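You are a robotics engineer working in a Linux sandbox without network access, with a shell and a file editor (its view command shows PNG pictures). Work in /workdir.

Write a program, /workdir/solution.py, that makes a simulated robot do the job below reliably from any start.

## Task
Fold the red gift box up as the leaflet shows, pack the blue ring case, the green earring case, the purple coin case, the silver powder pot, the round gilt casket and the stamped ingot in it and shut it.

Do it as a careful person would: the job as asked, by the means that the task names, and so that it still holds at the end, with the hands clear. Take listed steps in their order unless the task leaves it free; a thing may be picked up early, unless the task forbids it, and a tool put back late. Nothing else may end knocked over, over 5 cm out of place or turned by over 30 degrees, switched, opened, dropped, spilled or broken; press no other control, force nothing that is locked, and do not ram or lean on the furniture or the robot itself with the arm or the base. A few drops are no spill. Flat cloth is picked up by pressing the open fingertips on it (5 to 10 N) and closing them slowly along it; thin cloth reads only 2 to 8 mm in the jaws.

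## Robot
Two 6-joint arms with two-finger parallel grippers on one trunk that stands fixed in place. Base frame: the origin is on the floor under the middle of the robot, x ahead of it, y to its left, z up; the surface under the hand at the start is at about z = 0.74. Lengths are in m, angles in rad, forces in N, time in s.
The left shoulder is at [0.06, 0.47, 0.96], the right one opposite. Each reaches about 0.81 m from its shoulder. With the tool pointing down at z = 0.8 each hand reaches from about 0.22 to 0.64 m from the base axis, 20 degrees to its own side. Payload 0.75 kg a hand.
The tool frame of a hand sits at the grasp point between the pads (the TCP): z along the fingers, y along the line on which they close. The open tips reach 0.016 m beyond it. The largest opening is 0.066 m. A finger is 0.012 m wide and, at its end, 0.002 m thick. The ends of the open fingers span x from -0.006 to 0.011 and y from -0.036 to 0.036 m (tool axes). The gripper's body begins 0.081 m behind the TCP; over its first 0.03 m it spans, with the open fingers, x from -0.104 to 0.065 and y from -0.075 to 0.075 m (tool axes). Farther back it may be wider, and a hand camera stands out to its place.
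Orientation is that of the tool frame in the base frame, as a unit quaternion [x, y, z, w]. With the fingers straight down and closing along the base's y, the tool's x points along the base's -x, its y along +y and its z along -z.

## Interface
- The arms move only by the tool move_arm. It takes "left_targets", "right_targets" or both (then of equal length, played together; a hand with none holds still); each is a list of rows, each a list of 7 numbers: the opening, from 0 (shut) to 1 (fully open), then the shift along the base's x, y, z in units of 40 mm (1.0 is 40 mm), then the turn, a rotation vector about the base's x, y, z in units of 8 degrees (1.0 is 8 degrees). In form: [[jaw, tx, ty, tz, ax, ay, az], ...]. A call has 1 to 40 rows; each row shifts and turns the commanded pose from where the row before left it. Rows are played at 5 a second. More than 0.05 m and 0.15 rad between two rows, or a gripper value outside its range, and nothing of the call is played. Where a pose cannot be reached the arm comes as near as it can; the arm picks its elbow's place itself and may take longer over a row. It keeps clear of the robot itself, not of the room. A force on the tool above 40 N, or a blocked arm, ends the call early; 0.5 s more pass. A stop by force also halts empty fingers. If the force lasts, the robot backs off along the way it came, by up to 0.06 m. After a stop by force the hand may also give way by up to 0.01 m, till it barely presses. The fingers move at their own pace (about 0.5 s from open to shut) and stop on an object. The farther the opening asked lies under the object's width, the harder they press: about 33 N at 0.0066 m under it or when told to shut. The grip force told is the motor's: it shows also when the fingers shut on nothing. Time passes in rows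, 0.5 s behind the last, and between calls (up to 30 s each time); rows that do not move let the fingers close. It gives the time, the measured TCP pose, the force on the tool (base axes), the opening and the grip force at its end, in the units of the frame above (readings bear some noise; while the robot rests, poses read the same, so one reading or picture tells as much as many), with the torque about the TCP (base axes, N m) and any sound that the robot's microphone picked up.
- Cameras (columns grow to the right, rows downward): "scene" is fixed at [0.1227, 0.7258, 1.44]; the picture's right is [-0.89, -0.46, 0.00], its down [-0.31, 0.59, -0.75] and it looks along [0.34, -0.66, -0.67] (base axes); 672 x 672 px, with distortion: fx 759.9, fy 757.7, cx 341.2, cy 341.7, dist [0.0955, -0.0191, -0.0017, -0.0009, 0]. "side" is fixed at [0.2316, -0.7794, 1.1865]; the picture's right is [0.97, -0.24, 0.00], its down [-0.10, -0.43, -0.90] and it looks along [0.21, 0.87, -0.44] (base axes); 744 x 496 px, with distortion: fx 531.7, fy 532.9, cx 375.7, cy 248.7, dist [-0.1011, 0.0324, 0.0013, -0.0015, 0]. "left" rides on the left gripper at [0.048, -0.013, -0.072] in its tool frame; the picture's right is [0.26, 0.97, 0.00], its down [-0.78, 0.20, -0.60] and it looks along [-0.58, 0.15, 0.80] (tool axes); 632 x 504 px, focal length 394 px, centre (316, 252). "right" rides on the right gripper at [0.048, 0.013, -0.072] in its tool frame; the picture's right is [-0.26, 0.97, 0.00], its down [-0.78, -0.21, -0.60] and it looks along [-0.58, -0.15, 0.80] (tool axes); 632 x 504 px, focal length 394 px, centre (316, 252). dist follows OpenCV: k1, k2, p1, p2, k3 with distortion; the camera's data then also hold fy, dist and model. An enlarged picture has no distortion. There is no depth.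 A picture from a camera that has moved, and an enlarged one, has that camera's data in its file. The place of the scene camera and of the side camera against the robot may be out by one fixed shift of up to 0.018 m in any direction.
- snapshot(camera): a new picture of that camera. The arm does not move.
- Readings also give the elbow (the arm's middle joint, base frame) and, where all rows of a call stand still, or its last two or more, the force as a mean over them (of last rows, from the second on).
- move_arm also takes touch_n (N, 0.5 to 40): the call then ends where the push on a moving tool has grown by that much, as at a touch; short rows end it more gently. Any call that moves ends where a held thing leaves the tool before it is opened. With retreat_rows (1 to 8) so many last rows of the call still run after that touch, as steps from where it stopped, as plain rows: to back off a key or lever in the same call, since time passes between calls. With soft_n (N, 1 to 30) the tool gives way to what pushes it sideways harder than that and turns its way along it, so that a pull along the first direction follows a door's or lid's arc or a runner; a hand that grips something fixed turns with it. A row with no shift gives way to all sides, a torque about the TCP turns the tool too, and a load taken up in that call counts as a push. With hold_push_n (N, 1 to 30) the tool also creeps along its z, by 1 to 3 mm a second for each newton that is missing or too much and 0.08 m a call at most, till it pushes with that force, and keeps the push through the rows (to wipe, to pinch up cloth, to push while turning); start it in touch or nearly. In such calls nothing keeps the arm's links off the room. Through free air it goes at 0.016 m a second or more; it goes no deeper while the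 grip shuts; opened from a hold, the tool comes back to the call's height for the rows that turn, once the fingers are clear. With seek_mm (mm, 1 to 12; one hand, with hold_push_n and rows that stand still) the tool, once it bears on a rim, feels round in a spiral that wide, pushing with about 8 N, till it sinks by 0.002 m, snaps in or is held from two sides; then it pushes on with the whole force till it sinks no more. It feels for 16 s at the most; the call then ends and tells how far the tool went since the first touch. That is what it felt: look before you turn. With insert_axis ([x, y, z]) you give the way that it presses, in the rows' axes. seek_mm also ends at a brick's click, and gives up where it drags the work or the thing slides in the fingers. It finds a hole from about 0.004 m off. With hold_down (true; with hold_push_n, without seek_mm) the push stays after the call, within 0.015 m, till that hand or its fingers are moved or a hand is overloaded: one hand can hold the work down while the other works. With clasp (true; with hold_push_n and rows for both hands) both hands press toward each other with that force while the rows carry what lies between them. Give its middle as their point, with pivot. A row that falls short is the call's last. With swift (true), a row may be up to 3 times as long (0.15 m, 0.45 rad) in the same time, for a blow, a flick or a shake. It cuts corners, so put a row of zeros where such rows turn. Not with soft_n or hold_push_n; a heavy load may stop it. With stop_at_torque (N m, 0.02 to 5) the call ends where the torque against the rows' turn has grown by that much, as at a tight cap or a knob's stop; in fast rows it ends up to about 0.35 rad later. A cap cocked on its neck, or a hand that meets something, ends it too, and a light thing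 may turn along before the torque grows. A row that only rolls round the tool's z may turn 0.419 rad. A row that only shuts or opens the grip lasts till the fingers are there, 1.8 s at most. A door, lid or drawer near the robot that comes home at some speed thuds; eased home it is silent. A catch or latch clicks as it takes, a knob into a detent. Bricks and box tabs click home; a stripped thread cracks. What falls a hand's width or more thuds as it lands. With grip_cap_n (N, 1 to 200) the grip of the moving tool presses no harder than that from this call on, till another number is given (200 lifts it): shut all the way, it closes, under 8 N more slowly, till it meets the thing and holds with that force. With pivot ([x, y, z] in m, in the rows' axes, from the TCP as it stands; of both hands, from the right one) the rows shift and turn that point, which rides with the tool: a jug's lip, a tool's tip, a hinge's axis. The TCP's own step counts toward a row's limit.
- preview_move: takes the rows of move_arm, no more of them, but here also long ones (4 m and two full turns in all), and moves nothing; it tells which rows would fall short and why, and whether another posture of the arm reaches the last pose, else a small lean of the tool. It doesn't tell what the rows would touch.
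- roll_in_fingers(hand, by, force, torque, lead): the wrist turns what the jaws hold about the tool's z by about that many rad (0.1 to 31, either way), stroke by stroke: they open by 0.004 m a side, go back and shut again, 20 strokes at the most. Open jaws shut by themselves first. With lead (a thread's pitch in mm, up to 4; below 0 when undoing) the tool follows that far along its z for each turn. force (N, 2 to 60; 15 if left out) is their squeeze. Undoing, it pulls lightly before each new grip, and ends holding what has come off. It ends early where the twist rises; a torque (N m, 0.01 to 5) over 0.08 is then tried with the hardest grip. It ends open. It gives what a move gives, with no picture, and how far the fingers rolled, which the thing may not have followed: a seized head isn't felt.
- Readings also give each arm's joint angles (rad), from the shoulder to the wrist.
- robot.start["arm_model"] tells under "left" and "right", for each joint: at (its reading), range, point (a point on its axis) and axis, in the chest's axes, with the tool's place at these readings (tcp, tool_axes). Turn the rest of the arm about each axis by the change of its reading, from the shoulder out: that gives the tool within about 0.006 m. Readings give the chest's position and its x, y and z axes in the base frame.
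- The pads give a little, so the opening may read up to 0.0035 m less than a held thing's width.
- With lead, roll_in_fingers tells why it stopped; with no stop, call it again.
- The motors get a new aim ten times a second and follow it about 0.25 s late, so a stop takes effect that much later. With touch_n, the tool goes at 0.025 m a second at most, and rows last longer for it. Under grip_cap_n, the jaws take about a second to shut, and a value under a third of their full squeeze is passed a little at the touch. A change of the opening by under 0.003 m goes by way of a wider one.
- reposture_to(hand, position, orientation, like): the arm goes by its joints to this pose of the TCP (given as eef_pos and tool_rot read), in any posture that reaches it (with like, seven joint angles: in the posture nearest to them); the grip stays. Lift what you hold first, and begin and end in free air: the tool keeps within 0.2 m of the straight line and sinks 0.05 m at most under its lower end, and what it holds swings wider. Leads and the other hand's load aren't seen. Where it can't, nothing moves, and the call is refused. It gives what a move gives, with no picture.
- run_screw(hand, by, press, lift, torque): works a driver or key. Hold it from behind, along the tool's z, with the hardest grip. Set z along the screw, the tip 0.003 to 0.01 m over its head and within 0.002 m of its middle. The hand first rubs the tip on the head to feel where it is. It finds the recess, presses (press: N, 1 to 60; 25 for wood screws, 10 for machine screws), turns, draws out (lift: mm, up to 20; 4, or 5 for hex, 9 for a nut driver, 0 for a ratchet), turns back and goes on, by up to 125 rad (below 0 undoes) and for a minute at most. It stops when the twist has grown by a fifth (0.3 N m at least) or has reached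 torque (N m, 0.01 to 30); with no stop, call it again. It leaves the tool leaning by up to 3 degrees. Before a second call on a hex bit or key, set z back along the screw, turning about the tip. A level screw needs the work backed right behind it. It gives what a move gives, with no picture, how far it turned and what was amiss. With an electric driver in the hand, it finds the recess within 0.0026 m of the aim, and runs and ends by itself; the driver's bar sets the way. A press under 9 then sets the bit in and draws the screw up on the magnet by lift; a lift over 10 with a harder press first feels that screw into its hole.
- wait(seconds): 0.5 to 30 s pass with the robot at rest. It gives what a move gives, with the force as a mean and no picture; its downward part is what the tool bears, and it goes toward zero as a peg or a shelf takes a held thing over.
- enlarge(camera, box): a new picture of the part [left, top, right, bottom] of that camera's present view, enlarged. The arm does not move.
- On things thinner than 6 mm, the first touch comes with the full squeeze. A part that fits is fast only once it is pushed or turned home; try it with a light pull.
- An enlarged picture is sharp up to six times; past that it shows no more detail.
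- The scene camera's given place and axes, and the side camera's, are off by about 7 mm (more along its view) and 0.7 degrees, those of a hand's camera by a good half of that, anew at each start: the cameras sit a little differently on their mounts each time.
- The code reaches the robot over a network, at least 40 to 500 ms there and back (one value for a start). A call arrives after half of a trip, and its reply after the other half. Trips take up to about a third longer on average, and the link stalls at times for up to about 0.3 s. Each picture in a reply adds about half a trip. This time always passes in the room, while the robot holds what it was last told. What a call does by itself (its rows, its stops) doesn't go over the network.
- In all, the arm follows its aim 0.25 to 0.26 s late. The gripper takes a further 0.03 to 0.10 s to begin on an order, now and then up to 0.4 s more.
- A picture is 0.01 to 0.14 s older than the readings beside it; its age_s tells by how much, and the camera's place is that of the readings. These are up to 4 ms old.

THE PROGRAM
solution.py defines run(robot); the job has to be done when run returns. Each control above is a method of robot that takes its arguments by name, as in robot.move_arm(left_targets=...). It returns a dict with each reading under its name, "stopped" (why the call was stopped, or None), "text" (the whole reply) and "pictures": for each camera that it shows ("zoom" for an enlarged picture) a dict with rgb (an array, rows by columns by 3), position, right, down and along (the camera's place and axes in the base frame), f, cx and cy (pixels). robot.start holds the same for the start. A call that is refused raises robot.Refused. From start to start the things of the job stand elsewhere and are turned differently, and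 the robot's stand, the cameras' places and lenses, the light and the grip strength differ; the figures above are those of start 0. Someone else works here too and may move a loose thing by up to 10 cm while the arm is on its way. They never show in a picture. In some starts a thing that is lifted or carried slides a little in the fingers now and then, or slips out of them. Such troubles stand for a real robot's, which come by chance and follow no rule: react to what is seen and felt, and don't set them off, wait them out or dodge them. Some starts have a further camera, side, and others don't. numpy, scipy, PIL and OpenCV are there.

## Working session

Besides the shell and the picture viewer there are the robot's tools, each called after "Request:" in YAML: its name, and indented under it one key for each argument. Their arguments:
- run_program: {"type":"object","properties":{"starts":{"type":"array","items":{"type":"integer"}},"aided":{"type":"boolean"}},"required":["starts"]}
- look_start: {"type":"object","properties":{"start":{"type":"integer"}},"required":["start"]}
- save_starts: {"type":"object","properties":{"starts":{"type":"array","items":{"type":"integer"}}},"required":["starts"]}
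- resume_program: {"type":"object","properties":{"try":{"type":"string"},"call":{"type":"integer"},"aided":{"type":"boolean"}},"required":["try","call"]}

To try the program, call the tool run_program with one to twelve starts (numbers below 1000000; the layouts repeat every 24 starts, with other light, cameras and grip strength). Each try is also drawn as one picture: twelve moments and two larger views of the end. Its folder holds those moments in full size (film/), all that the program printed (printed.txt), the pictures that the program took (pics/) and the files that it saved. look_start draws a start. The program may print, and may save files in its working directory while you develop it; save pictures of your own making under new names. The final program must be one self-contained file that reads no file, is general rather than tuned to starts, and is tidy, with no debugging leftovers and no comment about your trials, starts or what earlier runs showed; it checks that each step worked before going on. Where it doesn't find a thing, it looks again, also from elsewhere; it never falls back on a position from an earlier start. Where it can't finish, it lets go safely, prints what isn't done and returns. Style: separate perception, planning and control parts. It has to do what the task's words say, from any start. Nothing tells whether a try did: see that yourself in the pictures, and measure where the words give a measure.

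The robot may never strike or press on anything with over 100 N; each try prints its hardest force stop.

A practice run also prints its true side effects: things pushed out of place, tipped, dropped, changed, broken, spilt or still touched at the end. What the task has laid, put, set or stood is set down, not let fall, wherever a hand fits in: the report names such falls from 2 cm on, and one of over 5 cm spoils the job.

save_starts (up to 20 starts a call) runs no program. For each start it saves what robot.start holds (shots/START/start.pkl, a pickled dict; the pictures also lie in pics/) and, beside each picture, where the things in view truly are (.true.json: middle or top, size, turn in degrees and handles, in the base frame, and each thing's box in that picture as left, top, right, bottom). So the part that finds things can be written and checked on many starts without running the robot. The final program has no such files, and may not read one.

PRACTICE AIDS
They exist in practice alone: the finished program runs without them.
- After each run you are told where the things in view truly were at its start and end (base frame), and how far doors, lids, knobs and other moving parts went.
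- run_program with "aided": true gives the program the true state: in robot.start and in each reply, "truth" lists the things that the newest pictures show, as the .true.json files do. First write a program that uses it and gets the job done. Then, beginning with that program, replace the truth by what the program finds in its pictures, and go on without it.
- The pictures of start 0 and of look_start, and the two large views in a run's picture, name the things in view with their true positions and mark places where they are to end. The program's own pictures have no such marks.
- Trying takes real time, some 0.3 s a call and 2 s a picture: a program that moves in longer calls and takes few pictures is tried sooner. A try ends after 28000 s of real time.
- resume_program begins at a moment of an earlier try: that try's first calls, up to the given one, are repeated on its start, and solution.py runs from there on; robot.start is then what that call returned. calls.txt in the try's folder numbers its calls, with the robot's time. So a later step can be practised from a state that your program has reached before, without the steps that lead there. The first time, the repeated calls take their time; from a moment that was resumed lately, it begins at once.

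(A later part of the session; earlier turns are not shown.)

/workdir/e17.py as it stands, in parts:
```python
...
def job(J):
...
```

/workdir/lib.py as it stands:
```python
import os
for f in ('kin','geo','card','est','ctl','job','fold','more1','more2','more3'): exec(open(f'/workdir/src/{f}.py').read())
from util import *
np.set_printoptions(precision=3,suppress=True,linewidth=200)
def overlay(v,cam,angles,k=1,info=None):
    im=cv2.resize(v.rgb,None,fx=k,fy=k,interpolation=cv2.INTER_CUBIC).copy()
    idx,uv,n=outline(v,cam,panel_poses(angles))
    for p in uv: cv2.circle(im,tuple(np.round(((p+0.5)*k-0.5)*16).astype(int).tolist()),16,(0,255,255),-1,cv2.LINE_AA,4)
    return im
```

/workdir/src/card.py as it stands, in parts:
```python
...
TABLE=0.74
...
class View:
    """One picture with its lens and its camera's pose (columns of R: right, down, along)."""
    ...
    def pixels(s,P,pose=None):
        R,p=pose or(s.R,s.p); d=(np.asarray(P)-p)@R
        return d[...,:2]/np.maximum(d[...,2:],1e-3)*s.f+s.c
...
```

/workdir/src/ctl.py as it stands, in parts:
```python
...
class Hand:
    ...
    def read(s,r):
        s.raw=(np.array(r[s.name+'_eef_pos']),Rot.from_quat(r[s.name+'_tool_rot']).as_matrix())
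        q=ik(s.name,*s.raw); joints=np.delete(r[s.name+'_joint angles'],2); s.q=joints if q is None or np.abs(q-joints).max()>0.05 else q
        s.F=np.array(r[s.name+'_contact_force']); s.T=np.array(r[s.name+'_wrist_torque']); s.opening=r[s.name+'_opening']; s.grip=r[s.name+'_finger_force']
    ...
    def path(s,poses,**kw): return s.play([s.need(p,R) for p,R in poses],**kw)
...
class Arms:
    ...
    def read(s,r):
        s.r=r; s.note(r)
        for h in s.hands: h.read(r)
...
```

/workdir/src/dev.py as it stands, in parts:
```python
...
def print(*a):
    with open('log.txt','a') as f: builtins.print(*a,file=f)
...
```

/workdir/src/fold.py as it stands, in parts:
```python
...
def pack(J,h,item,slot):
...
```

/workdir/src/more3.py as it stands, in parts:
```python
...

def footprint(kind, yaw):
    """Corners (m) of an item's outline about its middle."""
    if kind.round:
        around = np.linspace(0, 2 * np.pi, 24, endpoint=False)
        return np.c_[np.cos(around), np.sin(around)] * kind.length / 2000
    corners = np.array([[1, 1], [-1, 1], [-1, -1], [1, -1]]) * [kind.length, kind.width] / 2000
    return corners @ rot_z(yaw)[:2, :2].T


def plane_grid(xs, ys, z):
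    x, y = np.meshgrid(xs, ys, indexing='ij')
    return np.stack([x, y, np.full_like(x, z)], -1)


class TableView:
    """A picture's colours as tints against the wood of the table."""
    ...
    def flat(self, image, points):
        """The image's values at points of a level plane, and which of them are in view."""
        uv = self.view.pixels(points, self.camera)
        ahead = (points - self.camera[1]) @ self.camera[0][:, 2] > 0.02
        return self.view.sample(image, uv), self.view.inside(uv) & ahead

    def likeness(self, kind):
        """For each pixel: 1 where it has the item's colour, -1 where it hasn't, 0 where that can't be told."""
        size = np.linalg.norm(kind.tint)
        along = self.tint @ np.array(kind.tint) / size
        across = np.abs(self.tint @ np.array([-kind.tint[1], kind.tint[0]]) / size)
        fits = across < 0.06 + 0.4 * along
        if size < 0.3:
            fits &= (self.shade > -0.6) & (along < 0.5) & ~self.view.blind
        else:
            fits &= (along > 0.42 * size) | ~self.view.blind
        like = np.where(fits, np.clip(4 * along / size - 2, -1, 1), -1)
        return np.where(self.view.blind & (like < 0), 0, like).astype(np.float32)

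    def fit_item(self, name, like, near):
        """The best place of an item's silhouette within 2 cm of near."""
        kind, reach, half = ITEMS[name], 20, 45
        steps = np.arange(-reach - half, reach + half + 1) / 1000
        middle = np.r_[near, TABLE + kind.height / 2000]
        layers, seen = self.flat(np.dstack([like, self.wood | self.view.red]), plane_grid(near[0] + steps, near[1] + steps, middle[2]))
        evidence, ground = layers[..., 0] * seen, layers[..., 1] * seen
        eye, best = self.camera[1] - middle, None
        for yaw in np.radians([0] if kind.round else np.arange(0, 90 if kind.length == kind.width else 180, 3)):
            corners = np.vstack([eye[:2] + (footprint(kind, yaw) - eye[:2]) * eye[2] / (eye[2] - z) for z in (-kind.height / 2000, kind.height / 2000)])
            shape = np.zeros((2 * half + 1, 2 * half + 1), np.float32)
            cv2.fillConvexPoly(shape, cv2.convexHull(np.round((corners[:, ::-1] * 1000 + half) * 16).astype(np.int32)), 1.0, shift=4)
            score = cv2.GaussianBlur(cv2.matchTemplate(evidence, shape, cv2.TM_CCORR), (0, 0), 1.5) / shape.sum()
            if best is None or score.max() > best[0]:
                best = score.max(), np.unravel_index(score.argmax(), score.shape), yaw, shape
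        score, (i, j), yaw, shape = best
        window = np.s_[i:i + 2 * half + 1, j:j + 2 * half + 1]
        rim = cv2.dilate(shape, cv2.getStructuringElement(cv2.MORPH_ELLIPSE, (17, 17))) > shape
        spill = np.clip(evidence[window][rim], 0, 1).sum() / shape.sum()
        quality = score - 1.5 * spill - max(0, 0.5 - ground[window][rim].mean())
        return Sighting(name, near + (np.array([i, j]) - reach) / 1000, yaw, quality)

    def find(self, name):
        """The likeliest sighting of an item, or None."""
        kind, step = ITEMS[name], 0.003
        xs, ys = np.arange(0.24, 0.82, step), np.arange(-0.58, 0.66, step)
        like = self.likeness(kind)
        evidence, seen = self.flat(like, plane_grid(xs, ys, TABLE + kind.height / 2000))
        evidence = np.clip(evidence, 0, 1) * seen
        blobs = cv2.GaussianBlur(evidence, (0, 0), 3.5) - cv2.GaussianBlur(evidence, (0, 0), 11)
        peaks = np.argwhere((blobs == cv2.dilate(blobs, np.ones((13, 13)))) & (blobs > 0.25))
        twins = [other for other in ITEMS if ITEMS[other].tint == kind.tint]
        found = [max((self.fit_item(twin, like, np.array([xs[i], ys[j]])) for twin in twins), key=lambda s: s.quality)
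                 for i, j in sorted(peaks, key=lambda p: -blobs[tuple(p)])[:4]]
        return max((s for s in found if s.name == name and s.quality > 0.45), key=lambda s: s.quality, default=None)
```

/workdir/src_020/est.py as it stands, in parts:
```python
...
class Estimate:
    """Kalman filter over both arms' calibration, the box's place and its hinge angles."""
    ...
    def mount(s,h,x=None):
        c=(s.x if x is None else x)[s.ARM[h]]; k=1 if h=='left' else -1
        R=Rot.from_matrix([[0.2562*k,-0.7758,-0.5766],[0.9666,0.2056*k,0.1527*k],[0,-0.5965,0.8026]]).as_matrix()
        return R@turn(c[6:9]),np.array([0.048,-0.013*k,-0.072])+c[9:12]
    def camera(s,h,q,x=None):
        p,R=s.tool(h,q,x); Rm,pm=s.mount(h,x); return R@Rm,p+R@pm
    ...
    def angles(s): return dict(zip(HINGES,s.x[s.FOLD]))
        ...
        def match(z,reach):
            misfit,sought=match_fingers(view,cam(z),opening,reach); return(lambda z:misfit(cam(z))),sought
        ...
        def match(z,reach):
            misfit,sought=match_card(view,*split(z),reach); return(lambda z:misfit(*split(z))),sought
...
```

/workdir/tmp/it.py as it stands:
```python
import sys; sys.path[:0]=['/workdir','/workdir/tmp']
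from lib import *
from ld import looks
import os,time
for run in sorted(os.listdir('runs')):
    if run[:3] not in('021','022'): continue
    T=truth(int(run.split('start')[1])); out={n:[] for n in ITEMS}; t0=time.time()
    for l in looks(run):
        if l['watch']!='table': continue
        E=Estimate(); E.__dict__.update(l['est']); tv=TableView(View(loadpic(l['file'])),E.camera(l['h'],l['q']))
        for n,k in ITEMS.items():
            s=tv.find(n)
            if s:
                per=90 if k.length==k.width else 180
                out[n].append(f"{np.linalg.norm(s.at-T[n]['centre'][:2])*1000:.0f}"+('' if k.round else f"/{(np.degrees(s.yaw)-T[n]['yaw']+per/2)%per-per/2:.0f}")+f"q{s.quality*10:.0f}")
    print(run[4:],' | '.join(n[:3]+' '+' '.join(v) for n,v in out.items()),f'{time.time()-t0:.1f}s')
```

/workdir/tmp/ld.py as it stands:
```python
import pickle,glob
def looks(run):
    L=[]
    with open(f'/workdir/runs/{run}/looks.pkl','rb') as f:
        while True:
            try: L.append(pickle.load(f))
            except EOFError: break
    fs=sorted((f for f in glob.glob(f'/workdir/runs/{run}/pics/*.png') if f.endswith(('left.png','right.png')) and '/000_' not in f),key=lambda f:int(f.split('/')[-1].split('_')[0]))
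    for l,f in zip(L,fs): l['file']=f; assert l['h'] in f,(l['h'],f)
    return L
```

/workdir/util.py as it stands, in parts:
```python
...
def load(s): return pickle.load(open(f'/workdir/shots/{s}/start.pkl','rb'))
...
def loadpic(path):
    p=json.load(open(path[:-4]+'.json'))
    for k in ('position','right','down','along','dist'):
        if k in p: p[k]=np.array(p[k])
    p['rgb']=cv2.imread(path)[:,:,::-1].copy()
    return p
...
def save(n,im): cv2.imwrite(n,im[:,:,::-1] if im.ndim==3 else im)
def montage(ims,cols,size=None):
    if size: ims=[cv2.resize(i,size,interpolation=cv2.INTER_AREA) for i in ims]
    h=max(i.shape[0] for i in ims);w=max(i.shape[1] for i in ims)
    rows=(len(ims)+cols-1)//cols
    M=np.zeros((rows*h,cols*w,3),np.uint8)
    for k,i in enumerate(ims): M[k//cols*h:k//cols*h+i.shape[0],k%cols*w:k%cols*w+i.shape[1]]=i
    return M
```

View /workdir/tmp/m.png

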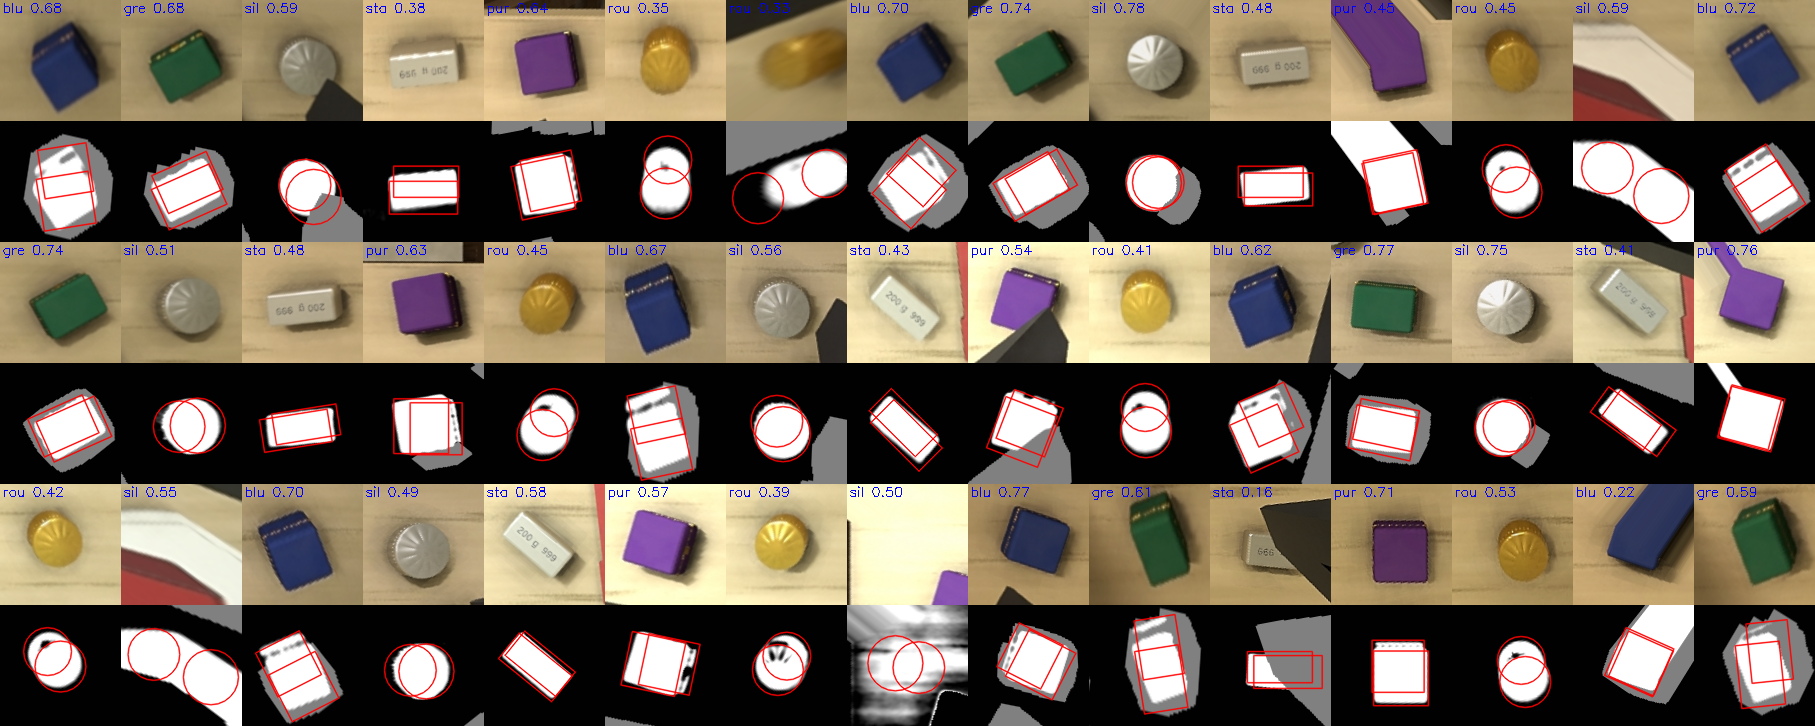

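```bash
cd /workdir && python3 - <<'E'
s=open('src/more3.py').read()
s=s.replace("""        if size < 0.3:
            fits &= (self.shade > -0.6) & (along < 0.5) & ~self.view.blind
        else:
            fits &= (along > 0.42 * size) | ~self.view.blind
        like = np.where(fits, np.clip(4 * along / size - 2, -1, 1), -1)
        return np.where(self.view.blind & (like < 0), 0, like).astype(np.float32)
""","""        if size < 0.3:
            fits &= (self.shade > -0.6) & (along < 0.5) & ~self.view.blind
        like = np.where(fits, np.clip(4 * along / size - 2, -1, 1), -1)
        hidden = self.view.blind & (like < 0) & (self.shade < -0.8)
        return np.where(hidden | self.glare & (size < 0.3), 0, like).astype(np.float32)
""")
s=s.replace("""            corners = np.vstack([eye[:2] + (footprint(kind, yaw) - eye[:2]) * eye[2] / (eye[2] - z) for z in (-kind.height / 2000, kind.height / 2000)])
""","""            foot, rise = footprint(kind, yaw, -0.9), kind.height * 0.00038
            corners = np.vstack([eye[:2] + (foot - eye[:2]) * eye[2] / (eye[2] - z) for z in (-rise, rise)])
""")
s=s.replace("def footprint(kind, yaw):","def footprint(kind, yaw, margin=0.0):").replace("* kind.length / 2000\n","* (kind.length / 2 + margin) / 1000\n").replace("* [kind.length, kind.width] / 2000","* [kind.length / 2 + margin, kind.width / 2 + margin] / 1000")
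s=s.replace("(0, 0), 1.5) / shape.sum()","(0, 0), 0.8) / shape.sum()")
s=s.replace("quality = score - 1.5 * spill - max(0, 0.5 - ground[window][rim].mean())","quality = score - spill - max(0, 0.6 - ground[window][rim].mean())")
s=s.replace("evidence = np.clip(evidence, 0, 1) * seen\n","steep = np.hypot(*(grid[..., :2] - self.camera[1][:2]).T).T < 1.6 * (self.camera[1][2] - TABLE)\n        evidence = np.clip(evidence, 0, 1) * seen\n")
s=s.replace("evidence, seen = self.flat(like, plane_grid(xs, ys, TABLE + kind.height / 2000))","grid = plane_grid(xs, ys, TABLE + kind.height / 2000)\n        evidence, seen = self.flat(like, grid)")
s=s.replace("& (blobs > 0.25))","& (blobs > 0.25) & steep)").replace("s.quality > 0.45","s.quality > 0.55")
open('src/more3.py','w').write(s)
E
python3 tmp/it.py
```

```text
start0 sta 5/-5q6 476/52q6 3/1q6 4/1q7 | pur 2/2q9 2/-1q6 3/-1q8 | rou 1q7 | blu 5/-5q7 4/4q8 | gre 4/4q6 5/1q7 5/-2q7 | sil 5q7 6q6 4q8 10.6s
start11 sta 15/3q7 10/-3q6 | pur 12/-2q8 | rou 10q6 7q6 8q7 | blu 8/-3q8 8/9q8 | gre 9/-6q7 8/-3q8 8/0q7 | sil 7q8 8q6 7q7 10.0s
start14 sta 6/0q6 2/0q7 | pur 4/3q9 5/0q8 2/0q7 | rou  | blu 5/-1q8 6/2q9 6/2q8 | gre 5/1q9 6/1q8 | sil 6q8 7.7s
start2 sta 4/0q7 10/0q6 | pur 4/2q8 5/-1q9 | rou 6q8 9q7 5q7 | blu 2/-2q8 3/1q7 | gre 2/-1q9 2/-4q7 3/-1q8 | sil 5q8 9.7s
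start20 sta 245/-6q6 5/-3q7 1/3q7 | pur 3/2q8 2/-4q8 | rou 1q6 1q7 4q7 | blu 7/-2q8 8/1q8 5/1q8 | gre 7/-2q7 7/1q8 6/1q8 | sil 8q6 4q8 4q7 7.6s
start23 sta  | pur 9/1q9 6/1q9 6/1q9 | rou 9q8 6q8 8q7 | blu 6/-2q9 6/1q8 | gre 9/-5q6 9/1q7 8/4q7 | sil 6q6 6.1s
start5 sta 6/0q7 2/0q7 | pur 3/-5q8 3/-2q6 2/-2q9 | rou 0q7 6q7 0q7 | blu 1/7q6 2/-2q8 | gre 4/-4q8 1/-1q6 4/2q7 | sil 2q8 3q8 3q8 7.1s
start6 sta 4/-3q6 | pur 5/-1q8 3/-1q9 | rou 4q8 1q7 4q8 | blu 2/1q9 3/1q7 4/1q9 | gre 3/-3q7 6/0q7 3/0q7 | sil 3q7 1q7 3q8 7.0s
start8 sta 4/1q7 | pur 4/-2q7 4/1q8 4/-2q8 | rou 1q7 | blu 3/3q8 2/-3q9 | gre 2/3q8 1/-3q8 | sil  6.4s
start9 sta 6/-5q6 3/-2q6 6/-2q7 | pur 4/-7q6 4/2q9 4/2q8 | rou 4q7 8q7 4q6 | blu 6/-7q8 5/-4q8 5/5q8 | gre 6/-3q9 | sil 6q8 5q8 4q7 8.0s
start0 sta 5/-5q6 3/1q6 3/-2q7 | pur 2/2q9 2/-1q6 3/-1q8 | rou 2q7 | blu 7/-2q7 6/4q8 | gre 6/4q6 7/-2q7 7/-2q7 | sil 5q8 8q6 5q8 7.0s
start2 sta 4/0q7 11/0q6 | pur 4/2q8 5/-1q9 | rou 8q7 7q7 5q7 | blu 3/-2q9 3/1q7 | gre 2/-1q9 3/-4q7 2/-1q8 | sil 5q8 6.8s
start20 sta 6/-6q6 4/-3q7 3/3q7 | pur 3/-1q9 4/-4q8 | rou 1q6 1q7 3q7 | blu 6/-2q8 7/4q8 6/1q8 | gre 6/-2q7 6/1q8 7/1q8 | sil 6q6 3q8 5q7 7.3s
start5 sta 5/0q7 2/0q7 | pur 98/1q8 97/1q8 98/1q8 | rou 1q7 7q7 0q7 | blu 1/-2q8 | gre 3/2q8 1/-1q6 3/-1q7 | sil 2q8 2q8 2q8 8.5s
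start8 sta 4/1q7 | pur 4/-2q7 4/1q8 4/-2q8 | rou 2q7 | blu 2/0q8 2/0q9 | gre 1/3q8 1/-3q8 | sil  7.8s
start9 sta 5/-5q6 2/1q6 5/-2q8 | pur 2/2q7 4/2q9 4/2q8 | rou 3q7 7q7 4q6 | blu 7/-7q8 5/-4q8 7/5q8 | gre 6/-3q8 | sil 6q8 7q9 5q7 7.3s
```

```bash
cd /workdir && cat > tmp/wm.py <<'E'
import sys; sys.path[:0]=['/workdir','/workdir/tmp']
from lib import *
from ld import looks
ims=[]
for run in sys.argv[1:]:
    P=plane_grid(np.arange(0.9,0.2,-0.003),np.arange(0.7,-0.6,-0.003),TABLE); rgb=np.zeros(P.shape); best=np.zeros(P.shape[:2]); wood=np.zeros(P.shape[:2],bool)
    L=looks(run)[:14]; E=Estimate(); E.__dict__.update(L[-1]['est'])
    for l in L:
        v=View(loadpic(l['file'])); cam=E.camera(l['h'],l['q']); tv=TableView(v,cam); c,seen=tv.flat(v.rgb,P); w=(tv.flat(tv.wood,P)[0]>0.5)&seen
        sc=seen*(tv.flat(v.blind,P)[0]==0)/np.linalg.norm(P-cam[1],axis=-1); m=sc>best; rgb[m]=c[m]; best=np.maximum(best,sc); wood|=w
    im=np.hstack([rgb,np.dstack([wood*255]*3)]).astype(np.uint8).copy()
    for x in(.3,.5,.7):
        for y in(-.4,-.2,0,.2,.4,.6):
            for o in(0,P.shape[1]): cv2.circle(im,(int((0.7-y)/.003)+o,int((0.9-x)/.003)),2,(0,255,255) if o==0 else (255,0,0),-1)
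    cv2.putText(im,run,(2,12),0,0.45,(255,255,0),1); ims.append(im)
save('tmp/m.png',montage(ims,2))
E
python3 tmp/wm.py 021_start0 021_start11 021_start14 021_start2 021_start20 021_start23 021_start5 021_start6 021_start8 021_start9
```

```text
(no output)
```

View /workdir/tmp/m.png

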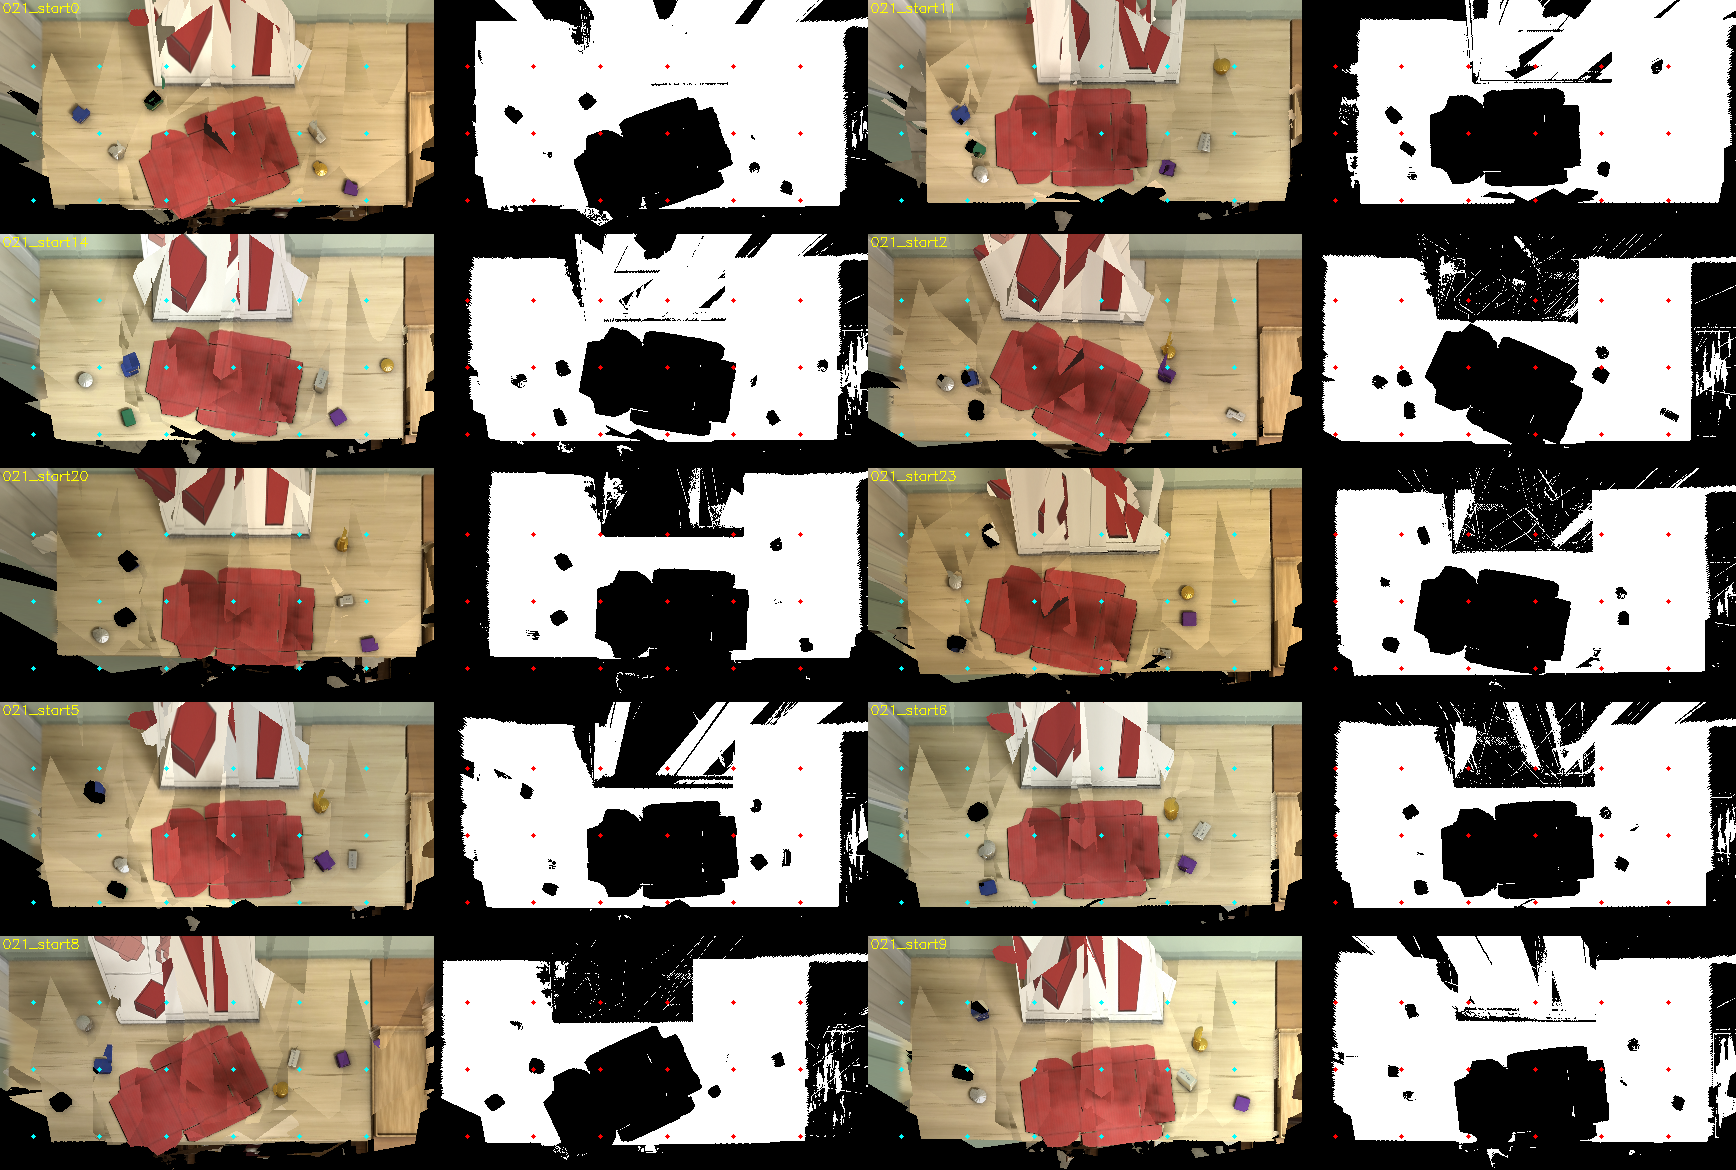

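```bash
cd /workdir && grep -h "look . False" runs/022_start*/log.txt runs/021_start*/log.txt | wc -l; grep -h "look . True" runs/022_start*/log.txt | wc -l; for s in 0 2 5 8 9 20; do echo "s$s: $(grep 'look . False' runs/022_start$s/log.txt | awk '{print $1,$5,$6,$7,$8,$9}' | tr '\n' ';')"; done; python3 - <<'E'
from util import *
import re
ims=[]
for s in(5,0,2,9,20):
    for l in open(f'runs/022_start{s}/log.txt'):
        m=re.match(r'#(\d+) look (.) False',l)
        if m:
            im=cv2.imread(glob.glob(f'runs/022_start{s}/ov_{int(m[1]):03d}_*')[0])[:,:,::-1].copy(); cv2.putText(im,f'{s}:{m[1]}',(5,30),0,1,(255,255,0),2); ims.append(im)
save('tmp/m.png',montage(ims[:12],4,(474,378)))
print({tuple(np.round(load(s)['chest position'],3)) for s in range(40)}, list(load(0).keys()))
E
```

```text
61
248
s0: 
s2: #29 (7, 139, 1.0) B[0.3974 0.0659;#58 (0, 115, 0.3) (32, 91);
s5: #216 (71, 140, 1.6) B[0.3995 -0.0005;#217 (66, 138, 1.4) B[0.3995 -0.0005;#223 (0, 130, 1.8) (7, 11);#236 (0, 46, 0.9) (7, 18);#243 (21, 118, 5.0) B[0.4068 -0.0083;#300 (83, 173, 0.8) B[0.4097 -0.0024;#316 (145, 292, 2.5) B[0.4099 -0.0023;
s8: #60 (17, 178, 3.9) B[0.4107 0.0593;#94 (0, 51, 3.1) (9, 26);#102 (4, 133, 3.6) B[0.4016 0.0605;#112 (0, 63, 2.9) (9, 40);#120 (0, 82, 0.0) B[0.3825 0.0416;#137 (1, 85, 0.0) B[0.3931 0.0418;#154 (1, 90, 0.0) B[0.3920 0.0367;#171 (0, 91, 0.0) B[0.3871 0.0331;#188 (0, 107, 0.0) B[0.3755 0.0250;#195 (18, 18, 0.0) B[0.3221 0.0615;#200 (0, 108, 8.5) (3, 3);#216 (0, 126, 0.0) B[0.3960 -0.0714;#223 (10, 16, 0.1) B[0.3235 0.0618;#228 (0, 97, 8.7) (1, 1);
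s9: #107 (0, 45, 3.2) (5, 30);#240 (39, 76, 1.2) B[0.4076 -0.0551;#241 (39, 73, 0.8) B[0.4076 -0.0551;
s20: #57 (0, 66, 0.2) (0, 23);#67 (47, 105, 0.3) B[0.4046 0.0600;#229 (41, 87, 2.0) B[0.4048 -0.0563;#230 (38, 85, 1.4) B[0.4048 -0.0563;
{(np.float64(-0.0), np.float64(-0.0), np.float64(0.96))} ['stopped', 'text', 't', 'left_eef_pos', 'left_tool_rot', 'left_contact_force', 'left_wrist_torque', 'left_opening', 'left_finger_force', 'left_joint angles', 'left_elbow', 'right_eef_pos', 'right_tool_rot', 'right_contact_force', 'right_wrist_torque', 'right_opening', 'right_finger_force', 'right_joint angles', 'right_elbow', 'chest position', 'chest axes', 'pictures', 'arm_model']
```

View /workdir/tmp/m.png

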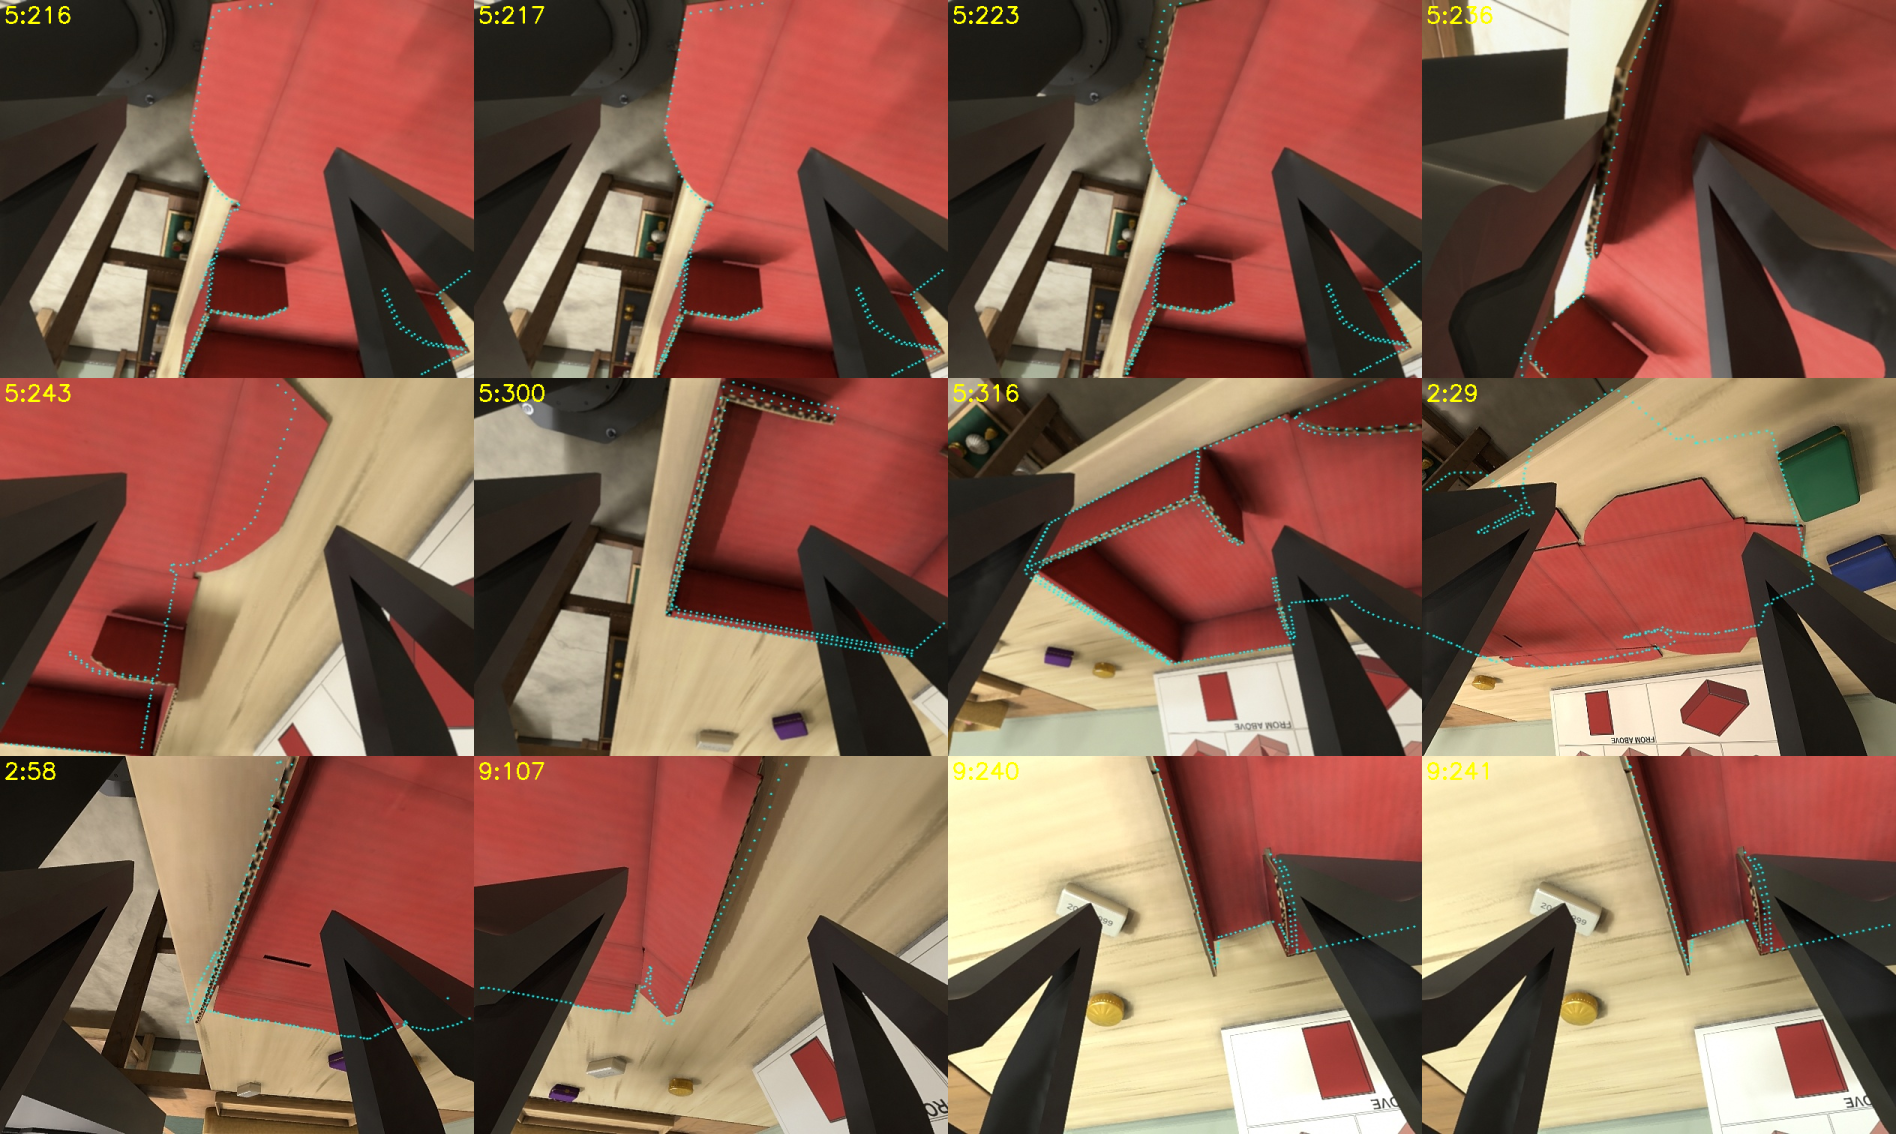

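```bash
mkdir -p /workdir/fin && cd /workdir
cat > fin/1_models.py <<'E'
"""Folds the red gift box, packs the six small things into it and shuts it.

The file has five parts: models (arms, card, things), perception, planning, control and the job.
Base-frame lengths are in metres. Places on the card are in millimetres in the box frame: its origin is under
the middle of the box's floor, X runs along the front wall, away from the robot, and Y runs toward the lid.
Hinge angles and tool tilts are in degrees.
"""
import re
from collections import namedtuple

import cv2
import numpy as np
from scipy.spatial.transform import Rotation

TABLE = 0.74
UP = np.array([0.0, 0.0, 1.0])


class Failed(Exception):
    """A step of the job could not be done."""


# ======================================================================================================================
# Models
# ======================================================================================================================

def unit(v):
    return np.asarray(v, float) / np.linalg.norm(v)


def turn(vector):
    return Rotation.from_rotvec(vector).as_matrix()


def rotvec(matrix):
    return Rotation.from_matrix(matrix).as_rotvec()


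def rot_y(angle):
    c, s = np.cos(angle), np.sin(angle)
    return np.array([[c, 0, s], [0, 1, 0], [-s, 0, c]])


def rot_z(angle):
    c, s = np.cos(angle), np.sin(angle)
    return np.array([[c, -s, 0], [s, c, 0], [0, 0, 1]])


def heading(degrees):
    """The unit vector of the plane at this angle."""
    return np.array([np.cos(np.radians(degrees)), np.sin(np.radians(degrees))])


def frame(z, y):
    """The axes that have this z and, as nearly as can be, this y."""
    z = unit(z)
    y = unit(y - z * np.dot(y, z))
    return np.stack([np.cross(y, z), y, z], 1)


def aim(azimuth, pitch, roll=0):
    """Tool axes that point toward the azimuth, pitched down and rolled."""
    level, (run, drop) = heading(azimuth), heading(pitch)
    return frame([*level * run, -drop], [-level[1], level[0], 0]) @ rot_z(np.radians(roll))


def plane_grid(xs, ys, z):
    x, y = np.meshgrid(xs, ys, indexing='ij')
    return np.stack([x, y, np.full_like(x, z)], -1)


# ---- The arms

SIDE = {'left': 1, 'right': -1}
UPPER_ARM, FOREARM, WRIST_TO_TCP, ELBOW_KINK = 0.3059, 0.3001, 0.1999, 0.1948
JOINT_LOW = np.array([-3.054, -1.815, 0.035, -3.054, -1.832, -3.054])
JOINT_HIGH = np.array([3.054, 1.221, 3.106, 3.054, 2.199, 3.054])
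STIFFNESS = np.array([80.0, 265.0, 290.0, 66.0, 150.0, 14.0])  # N m per rad
DEADBAND = np.array([2.5, 11.7, 8.0, 3.5, 3.5, 3.5]) / 1000  # rad by which friction lets a joint trail
WIDE = 66.0  # the largest opening, mm
TIP = np.array([0.0031, 0.0, 0.016])  # the point between the fingertips, tool frame
FINGER = np.array([[8.07, 1.78, 16], [8.07, 0, 16], [-1.79, 0, 16], [13.32, 13.15, -10], [-10.98, 2.46, -10],
                   [21, 29, -45], [21, 0, -45], [-24, 4, -45], [-24, 22, -45], [-1.79, 1.78, 16]]) / 1000
BODY = np.array([[x, y, z] for x in (-0.104, 0.065) for y in (-0.075, 0.075) for z in (-0.081, -0.111)])


def shoulder(hand):
    return np.array([0.06, 0.47 * SIDE[hand], 0.9598])


def chain(hand, q):
    """The TCP's place and axes, and each joint's place and axis."""
    side, root = SIDE[hand], shoulder(hand)
    waist = rot_z(-side * q[0])
    elbow = root + (waist @ rot_y(q[1] + ELBOW_KINK))[:, 2] * UPPER_ARM
    forearm = waist @ rot_y(q[1] + q[2])
    wrist = elbow + forearm[:, 2] * FOREARM
    rolled = forearm @ rot_z(-side * q[3])
    tool = rolled @ rot_y(q[4]) @ rot_z(-side * q[5])
    places = np.array([root, root, elbow, wrist, wrist, wrist])
    axes = np.array([-side * UP, waist[:, 1], waist[:, 1], -side * forearm[:, 2], rolled[:, 1], -side * tool[:, 2]])
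    return wrist + tool[:, 2] * WRIST_TO_TCP, tool, places, axes


def forward(hand, q):
    return chain(hand, q)[:2]


def inverse(hand, place, axes):
    """The elbow-up joint angles for a pose of the TCP, or None if it is too far."""
    side = SIDE[hand]
    wrist = place - axes[:, 2] * WRIST_TO_TCP - shoulder(hand)
    span = np.linalg.norm(wrist)
    if span > UPPER_ARM + FOREARM - 0.0005:
        return None
    waist = -side * np.arctan2(wrist[1], wrist[0])
    slope = np.arctan2(np.hypot(wrist[0], wrist[1]), wrist[2])
    upper = slope - np.arccos((UPPER_ARM ** 2 + span ** 2 - FOREARM ** 2) / (2 * UPPER_ARM * span)) - ELBOW_KINK
    fore = slope + np.arccos((FOREARM ** 2 + span ** 2 - UPPER_ARM ** 2) / (2 * FOREARM * span))
    rest = (rot_z(-side * waist) @ rot_y(fore)).T @ axes
    return np.array([waist, upper, fore - upper, -side * np.arctan2(rest[1, 2], rest[0, 2]),
                     np.arccos(np.clip(rest[2, 2], -1, 1)), -side * np.arctan2(rest[2, 1], -rest[2, 0])])


def jacobian(hand, q):
    tcp, _, places, axes = chain(hand, q)
    return np.vstack([np.cross(axes, tcp - places).T, axes.T])


def sag(hand, q):
    """How far the arm's own weight turns each joint."""
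    _, tool, places, axes = chain(hand, q)
    links = [((places[1] + places[2]) / 2, 2, 0.8), ((places[2] + places[3]) / 2, 3, 0.75),
             (places[3] + tool[:, 2] * 0.09, 6, 0.75)]
    torque = np.zeros(6)
    for middle, joints, mass in links:
        torque[:joints] -= np.cross(axes, middle - places)[:joints, 2] * 9.81 * mass
    return torque * [0, 0.0027, 0.0026, 0.02, 0.012, 0]


def finger_points(side, opening):
    """The corners of one finger in the tool frame, for an opening in mm."""
    return FINGER * [1, side, 1] + [0, side * opening / 2000, 0]


# ---- The card

THICK = 3.0
Panel = namedtuple('Panel', 'parent hinge axis outlines')


def rectangle(x0, x1, y0, y1):
    return [(x0, y0), (x1, y0), (x1, y1), (x0, y1)]


def make_panels():
    """The blank's panels, each after the one that it hangs on. Names ending in + are far, in - near."""
    floor = [rectangle(-96.6, 96.6, -61, 69), rectangle(-96.6, 96.6, -69, -65), rectangle(-96.6, -71.5, -65, -61),
             rectangle(-35, 35, -65, -61), rectangle(71.5, 96.6, -65, -61)]
    inner = [[(-91, -169), (91, -169), (93, -123), (-93, -123)], rectangle(37, 70, -172, -169),
             rectangle(-70, -37, -172, -169)]
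    panels = {
        'floor': Panel(None, (0, 0), (1, 0), floor),
        'front': Panel('floor', (0, -69), (-1, 0), [rectangle(-98.1, 98.1, -117.5, -69)]),
        'top': Panel('front', (0, -116), (-1, 0), [rectangle(-93, 93, -123, -116)]),
        'inner': Panel('top', (0, -123), (-1, 0), inner),
        'back': Panel('floor', (0, 69), (1, 0), [rectangle(-96.5, 96.5, 69, 117.1)]),
        'lid': Panel('back', (0, 116), (1, 0), [rectangle(-92.8, 92.8, 116, 245)]),
        'flap': Panel('lid', (0, 244), (1, 0), [[(-87, 244), (87, 244), (75, 282.5), (-75, 282.5)]]),
    }
    for sign, end in ((1, '+'), (-1, '-')):
        def mirrored(*outline):
            return [[(sign * x, y) for x, y in outline][::sign]]

        side = 'side' + end
        panels[side] = Panel('floor', (sign * 96.6, 0), (0, -sign), mirrored(*rectangle(96.6, 143, -67.2, 67.2)))
        panels['front ear' + end] = Panel(side, (0, -66), (-1, 0), mirrored(
            (99.6, -126), (131, -126), (141, -106), (141, -66), (99.6, -66)))
        panels['back ear' + end] = Panel(side, (0, 66), (1, 0), mirrored(
            (99.6, 66), (141, 66), (141, 101), (131, 120), (99.6, 120)))
        panels['wing' + end] = Panel('lid', (sign * 92, 0), (0, -sign), mirrored(
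            (92, 122.6), (100, 124), (110, 131.3), (119.6, 144.3), (130.5, 165.3), (130.5, 222.3), (92, 237.6)))
    return panels


PANELS = make_panels()
NAMES = list(PANELS)
HINGES = NAMES[1:]


def panel_poses(angles):
    """Each panel's turn and shift (m) in the box frame."""
    poses = {'floor': (np.eye(3), np.zeros(3))}
    for name in HINGES:
        panel = PANELS[name]
        bend = turn(np.radians(angles.get(name, 0.0)) * np.array([*panel.axis, 0.0]))
        pivot = np.array([*panel.hinge, THICK / 2]) / 1000
        axes, shift = poses[panel.parent]
        poses[name] = (axes @ bend, shift + axes @ (pivot - bend @ pivot))
    return poses


def panel_outlines(angles):
    """The panels' outlines (m) in the box frame."""
    return [np.c_[outline, np.full(len(outline), THICK)] / 1000 @ axes.T + shift
            for name, (axes, shift) in panel_poses(angles).items() for outline in PANELS[name].outlines]


def carried_by(hinges):
    """The panels that turn with these hinges."""
    names = list(hinges)
    for name in HINGES:
        if PANELS[name].parent in names and name not in names:
            names.append(name)
    return names


def is_fold(name, ends):
    """Whether the edge of a panel between these two ends (mm) is a fold, not a cut."""
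    folds = [panel for other, panel in PANELS.items() if panel.parent and name in (other, panel.parent)]
    return any(np.abs((ends - panel.hinge) @ panel.axis[::-1]).max() < 2 for panel in folds)


def make_solids():
    """The panels as convex slabs, and marks along their edges (panel, place, tangent)."""
    slabs, marks = [], []
    for index, name in enumerate(NAMES):
        for outline in PANELS[name].outlines:
            starts = np.array(outline, float)
            ends = np.roll(starts, -1, 0)
            tangents = (ends - starts) / np.linalg.norm(ends - starts, axis=1)[:, None]
            normals = np.c_[tangents[:, 1], -tangents[:, 0], np.zeros(len(starts))]
            offsets = np.r_[THICK, 0, np.sum(normals[:, :2] * starts, 1)] / 1000
            red = np.array([True, True] + [is_fold(name, np.array(edge)) for edge in zip(starts, ends)])
            slabs.append((index, np.vstack([UP, -UP, normals]), offsets, red))
            for start, end, tangent in zip(starts, ends, tangents):
                count = max(1, int(np.linalg.norm(end - start) / 4))
                marks += [[index, *(start + (end - start) * (k + 0.5) / count) / 1000, z / 1000, *tangent, 0]
                          for k in range(count) for z in (0, THICK)]
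    return slabs, np.array(marks)


SLABS, MARKS = make_solids()


def place_marks(poses, chosen):
    """The places and tangents of the chosen marks in the box frame."""
    panel = MARKS[chosen, 0].astype(int)
    axes = np.array([poses[name][0] for name in NAMES])[panel]
    shifts = np.array([poses[name][1] for name in NAMES])[panel]
    return np.einsum('nij,nj->ni', axes, MARKS[chosen, 1:4]) + shifts, np.einsum('nij,nj->ni', axes, MARKS[chosen, 4:])


def cast(poses, eye, rays):
    """For rays in the box frame: the range, the panel that is hit (-1 for none) and whether it is red there."""
    nearest, panel, red = np.full(len(rays), np.inf), np.full(len(rays), -1), np.zeros(len(rays), bool)
    for index, normals, offsets, printed in SLABS:
        axes, shift = poses[NAMES[index]]
        normals = normals @ axes.T
        slopes = rays @ normals.T
        slopes[np.abs(slopes) < 1e-12] = 1e-12
        ranges = (offsets + normals @ (shift - eye)) / slopes
        entries = np.where(slopes < 0, ranges, -np.inf)
        entry, leave = entries.max(1), np.where(slopes > 0, ranges, np.inf).min(1)
        hit = (entry < leave) & (entry > 0) & (entry < nearest)
        nearest[hit], panel[hit], red[hit] = entry[hit], index, printed[entries[hit].argmax(1)]
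    return nearest, panel, red


def rest_after(bend):
    """The angle to which a crease springs back after it was bent this far."""
    return 0.6 * max(0.0, bend - 13)


# ---- The things to pack. A tint is (log red/green, log blue/green), less that of the table's wood.

Kind = namedtuple('Kind', 'length width height round tint')
ITEMS = {
    'blue ring case': Kind(38, 38, 20, False, (-0.33, 0.85)),
    'green earring case': Kind(46, 32, 18, False, (-0.80, -0.10)),
    'purple coin case': Kind(40, 40, 16, False, (0.40, 1.00)),
    'silver powder pot': Kind(40, 40, 20, True, (-0.08, 0.15)),
    'round gilt casket': Kind(37, 37, 20, True, (0.11, -0.69)),
    'stamped ingot': Kind(50, 24, 16, False, (-0.08, 0.15)),
}


def footprint(kind, yaw, margin=0.0):
    """The corners (m) of a thing's outline about its middle, grown by a margin in mm."""
    if kind.round:
        return heading(np.arange(0, 360, 15)).T * (kind.length / 2 + margin) / 1000
    half = np.array([kind.length, kind.width]) / 2 + margin
    return np.array([[1, 1], [-1, 1], [-1, -1], [1, -1]]) * half / 1000 @ rot_z(yaw)[:2, :2].T


def radius(kind):
    return np.linalg.norm(footprint(kind, 0)[0])
E
cat > tmp/fh.py <<'E'
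import sys; sys.path[:0]=['/workdir','/workdir/tmp']
from lib import *
from ld import looks
G={}; exec(open('fin/1_models.py').read(),G)
ims=[]
for run,ks in(('022_start9',(9,12)),('021_start14',(8,11)),('022_start5',(10,13))):
    L=looks(run)
    for k in ks:
        l=L[k]; E=Estimate(); E.__dict__.update(l['est']); v=View(loadpic(l['file'])); im=(255*(v.rgb/255.)**0.55).astype(np.uint8)
        for s in(1,-1):
            uv=v.pixels(G['finger_points'](s,l['opening']*1000),E.mount(l['h'])); cv2.polylines(im,[cv2.convexHull(np.round(uv).astype(np.int32))],True,(0,255,255),1)
        ims.append(im)
save('tmp/m.png',montage(ims,3))
E
python3 tmp/fh.py
```

```text
(no output)
```

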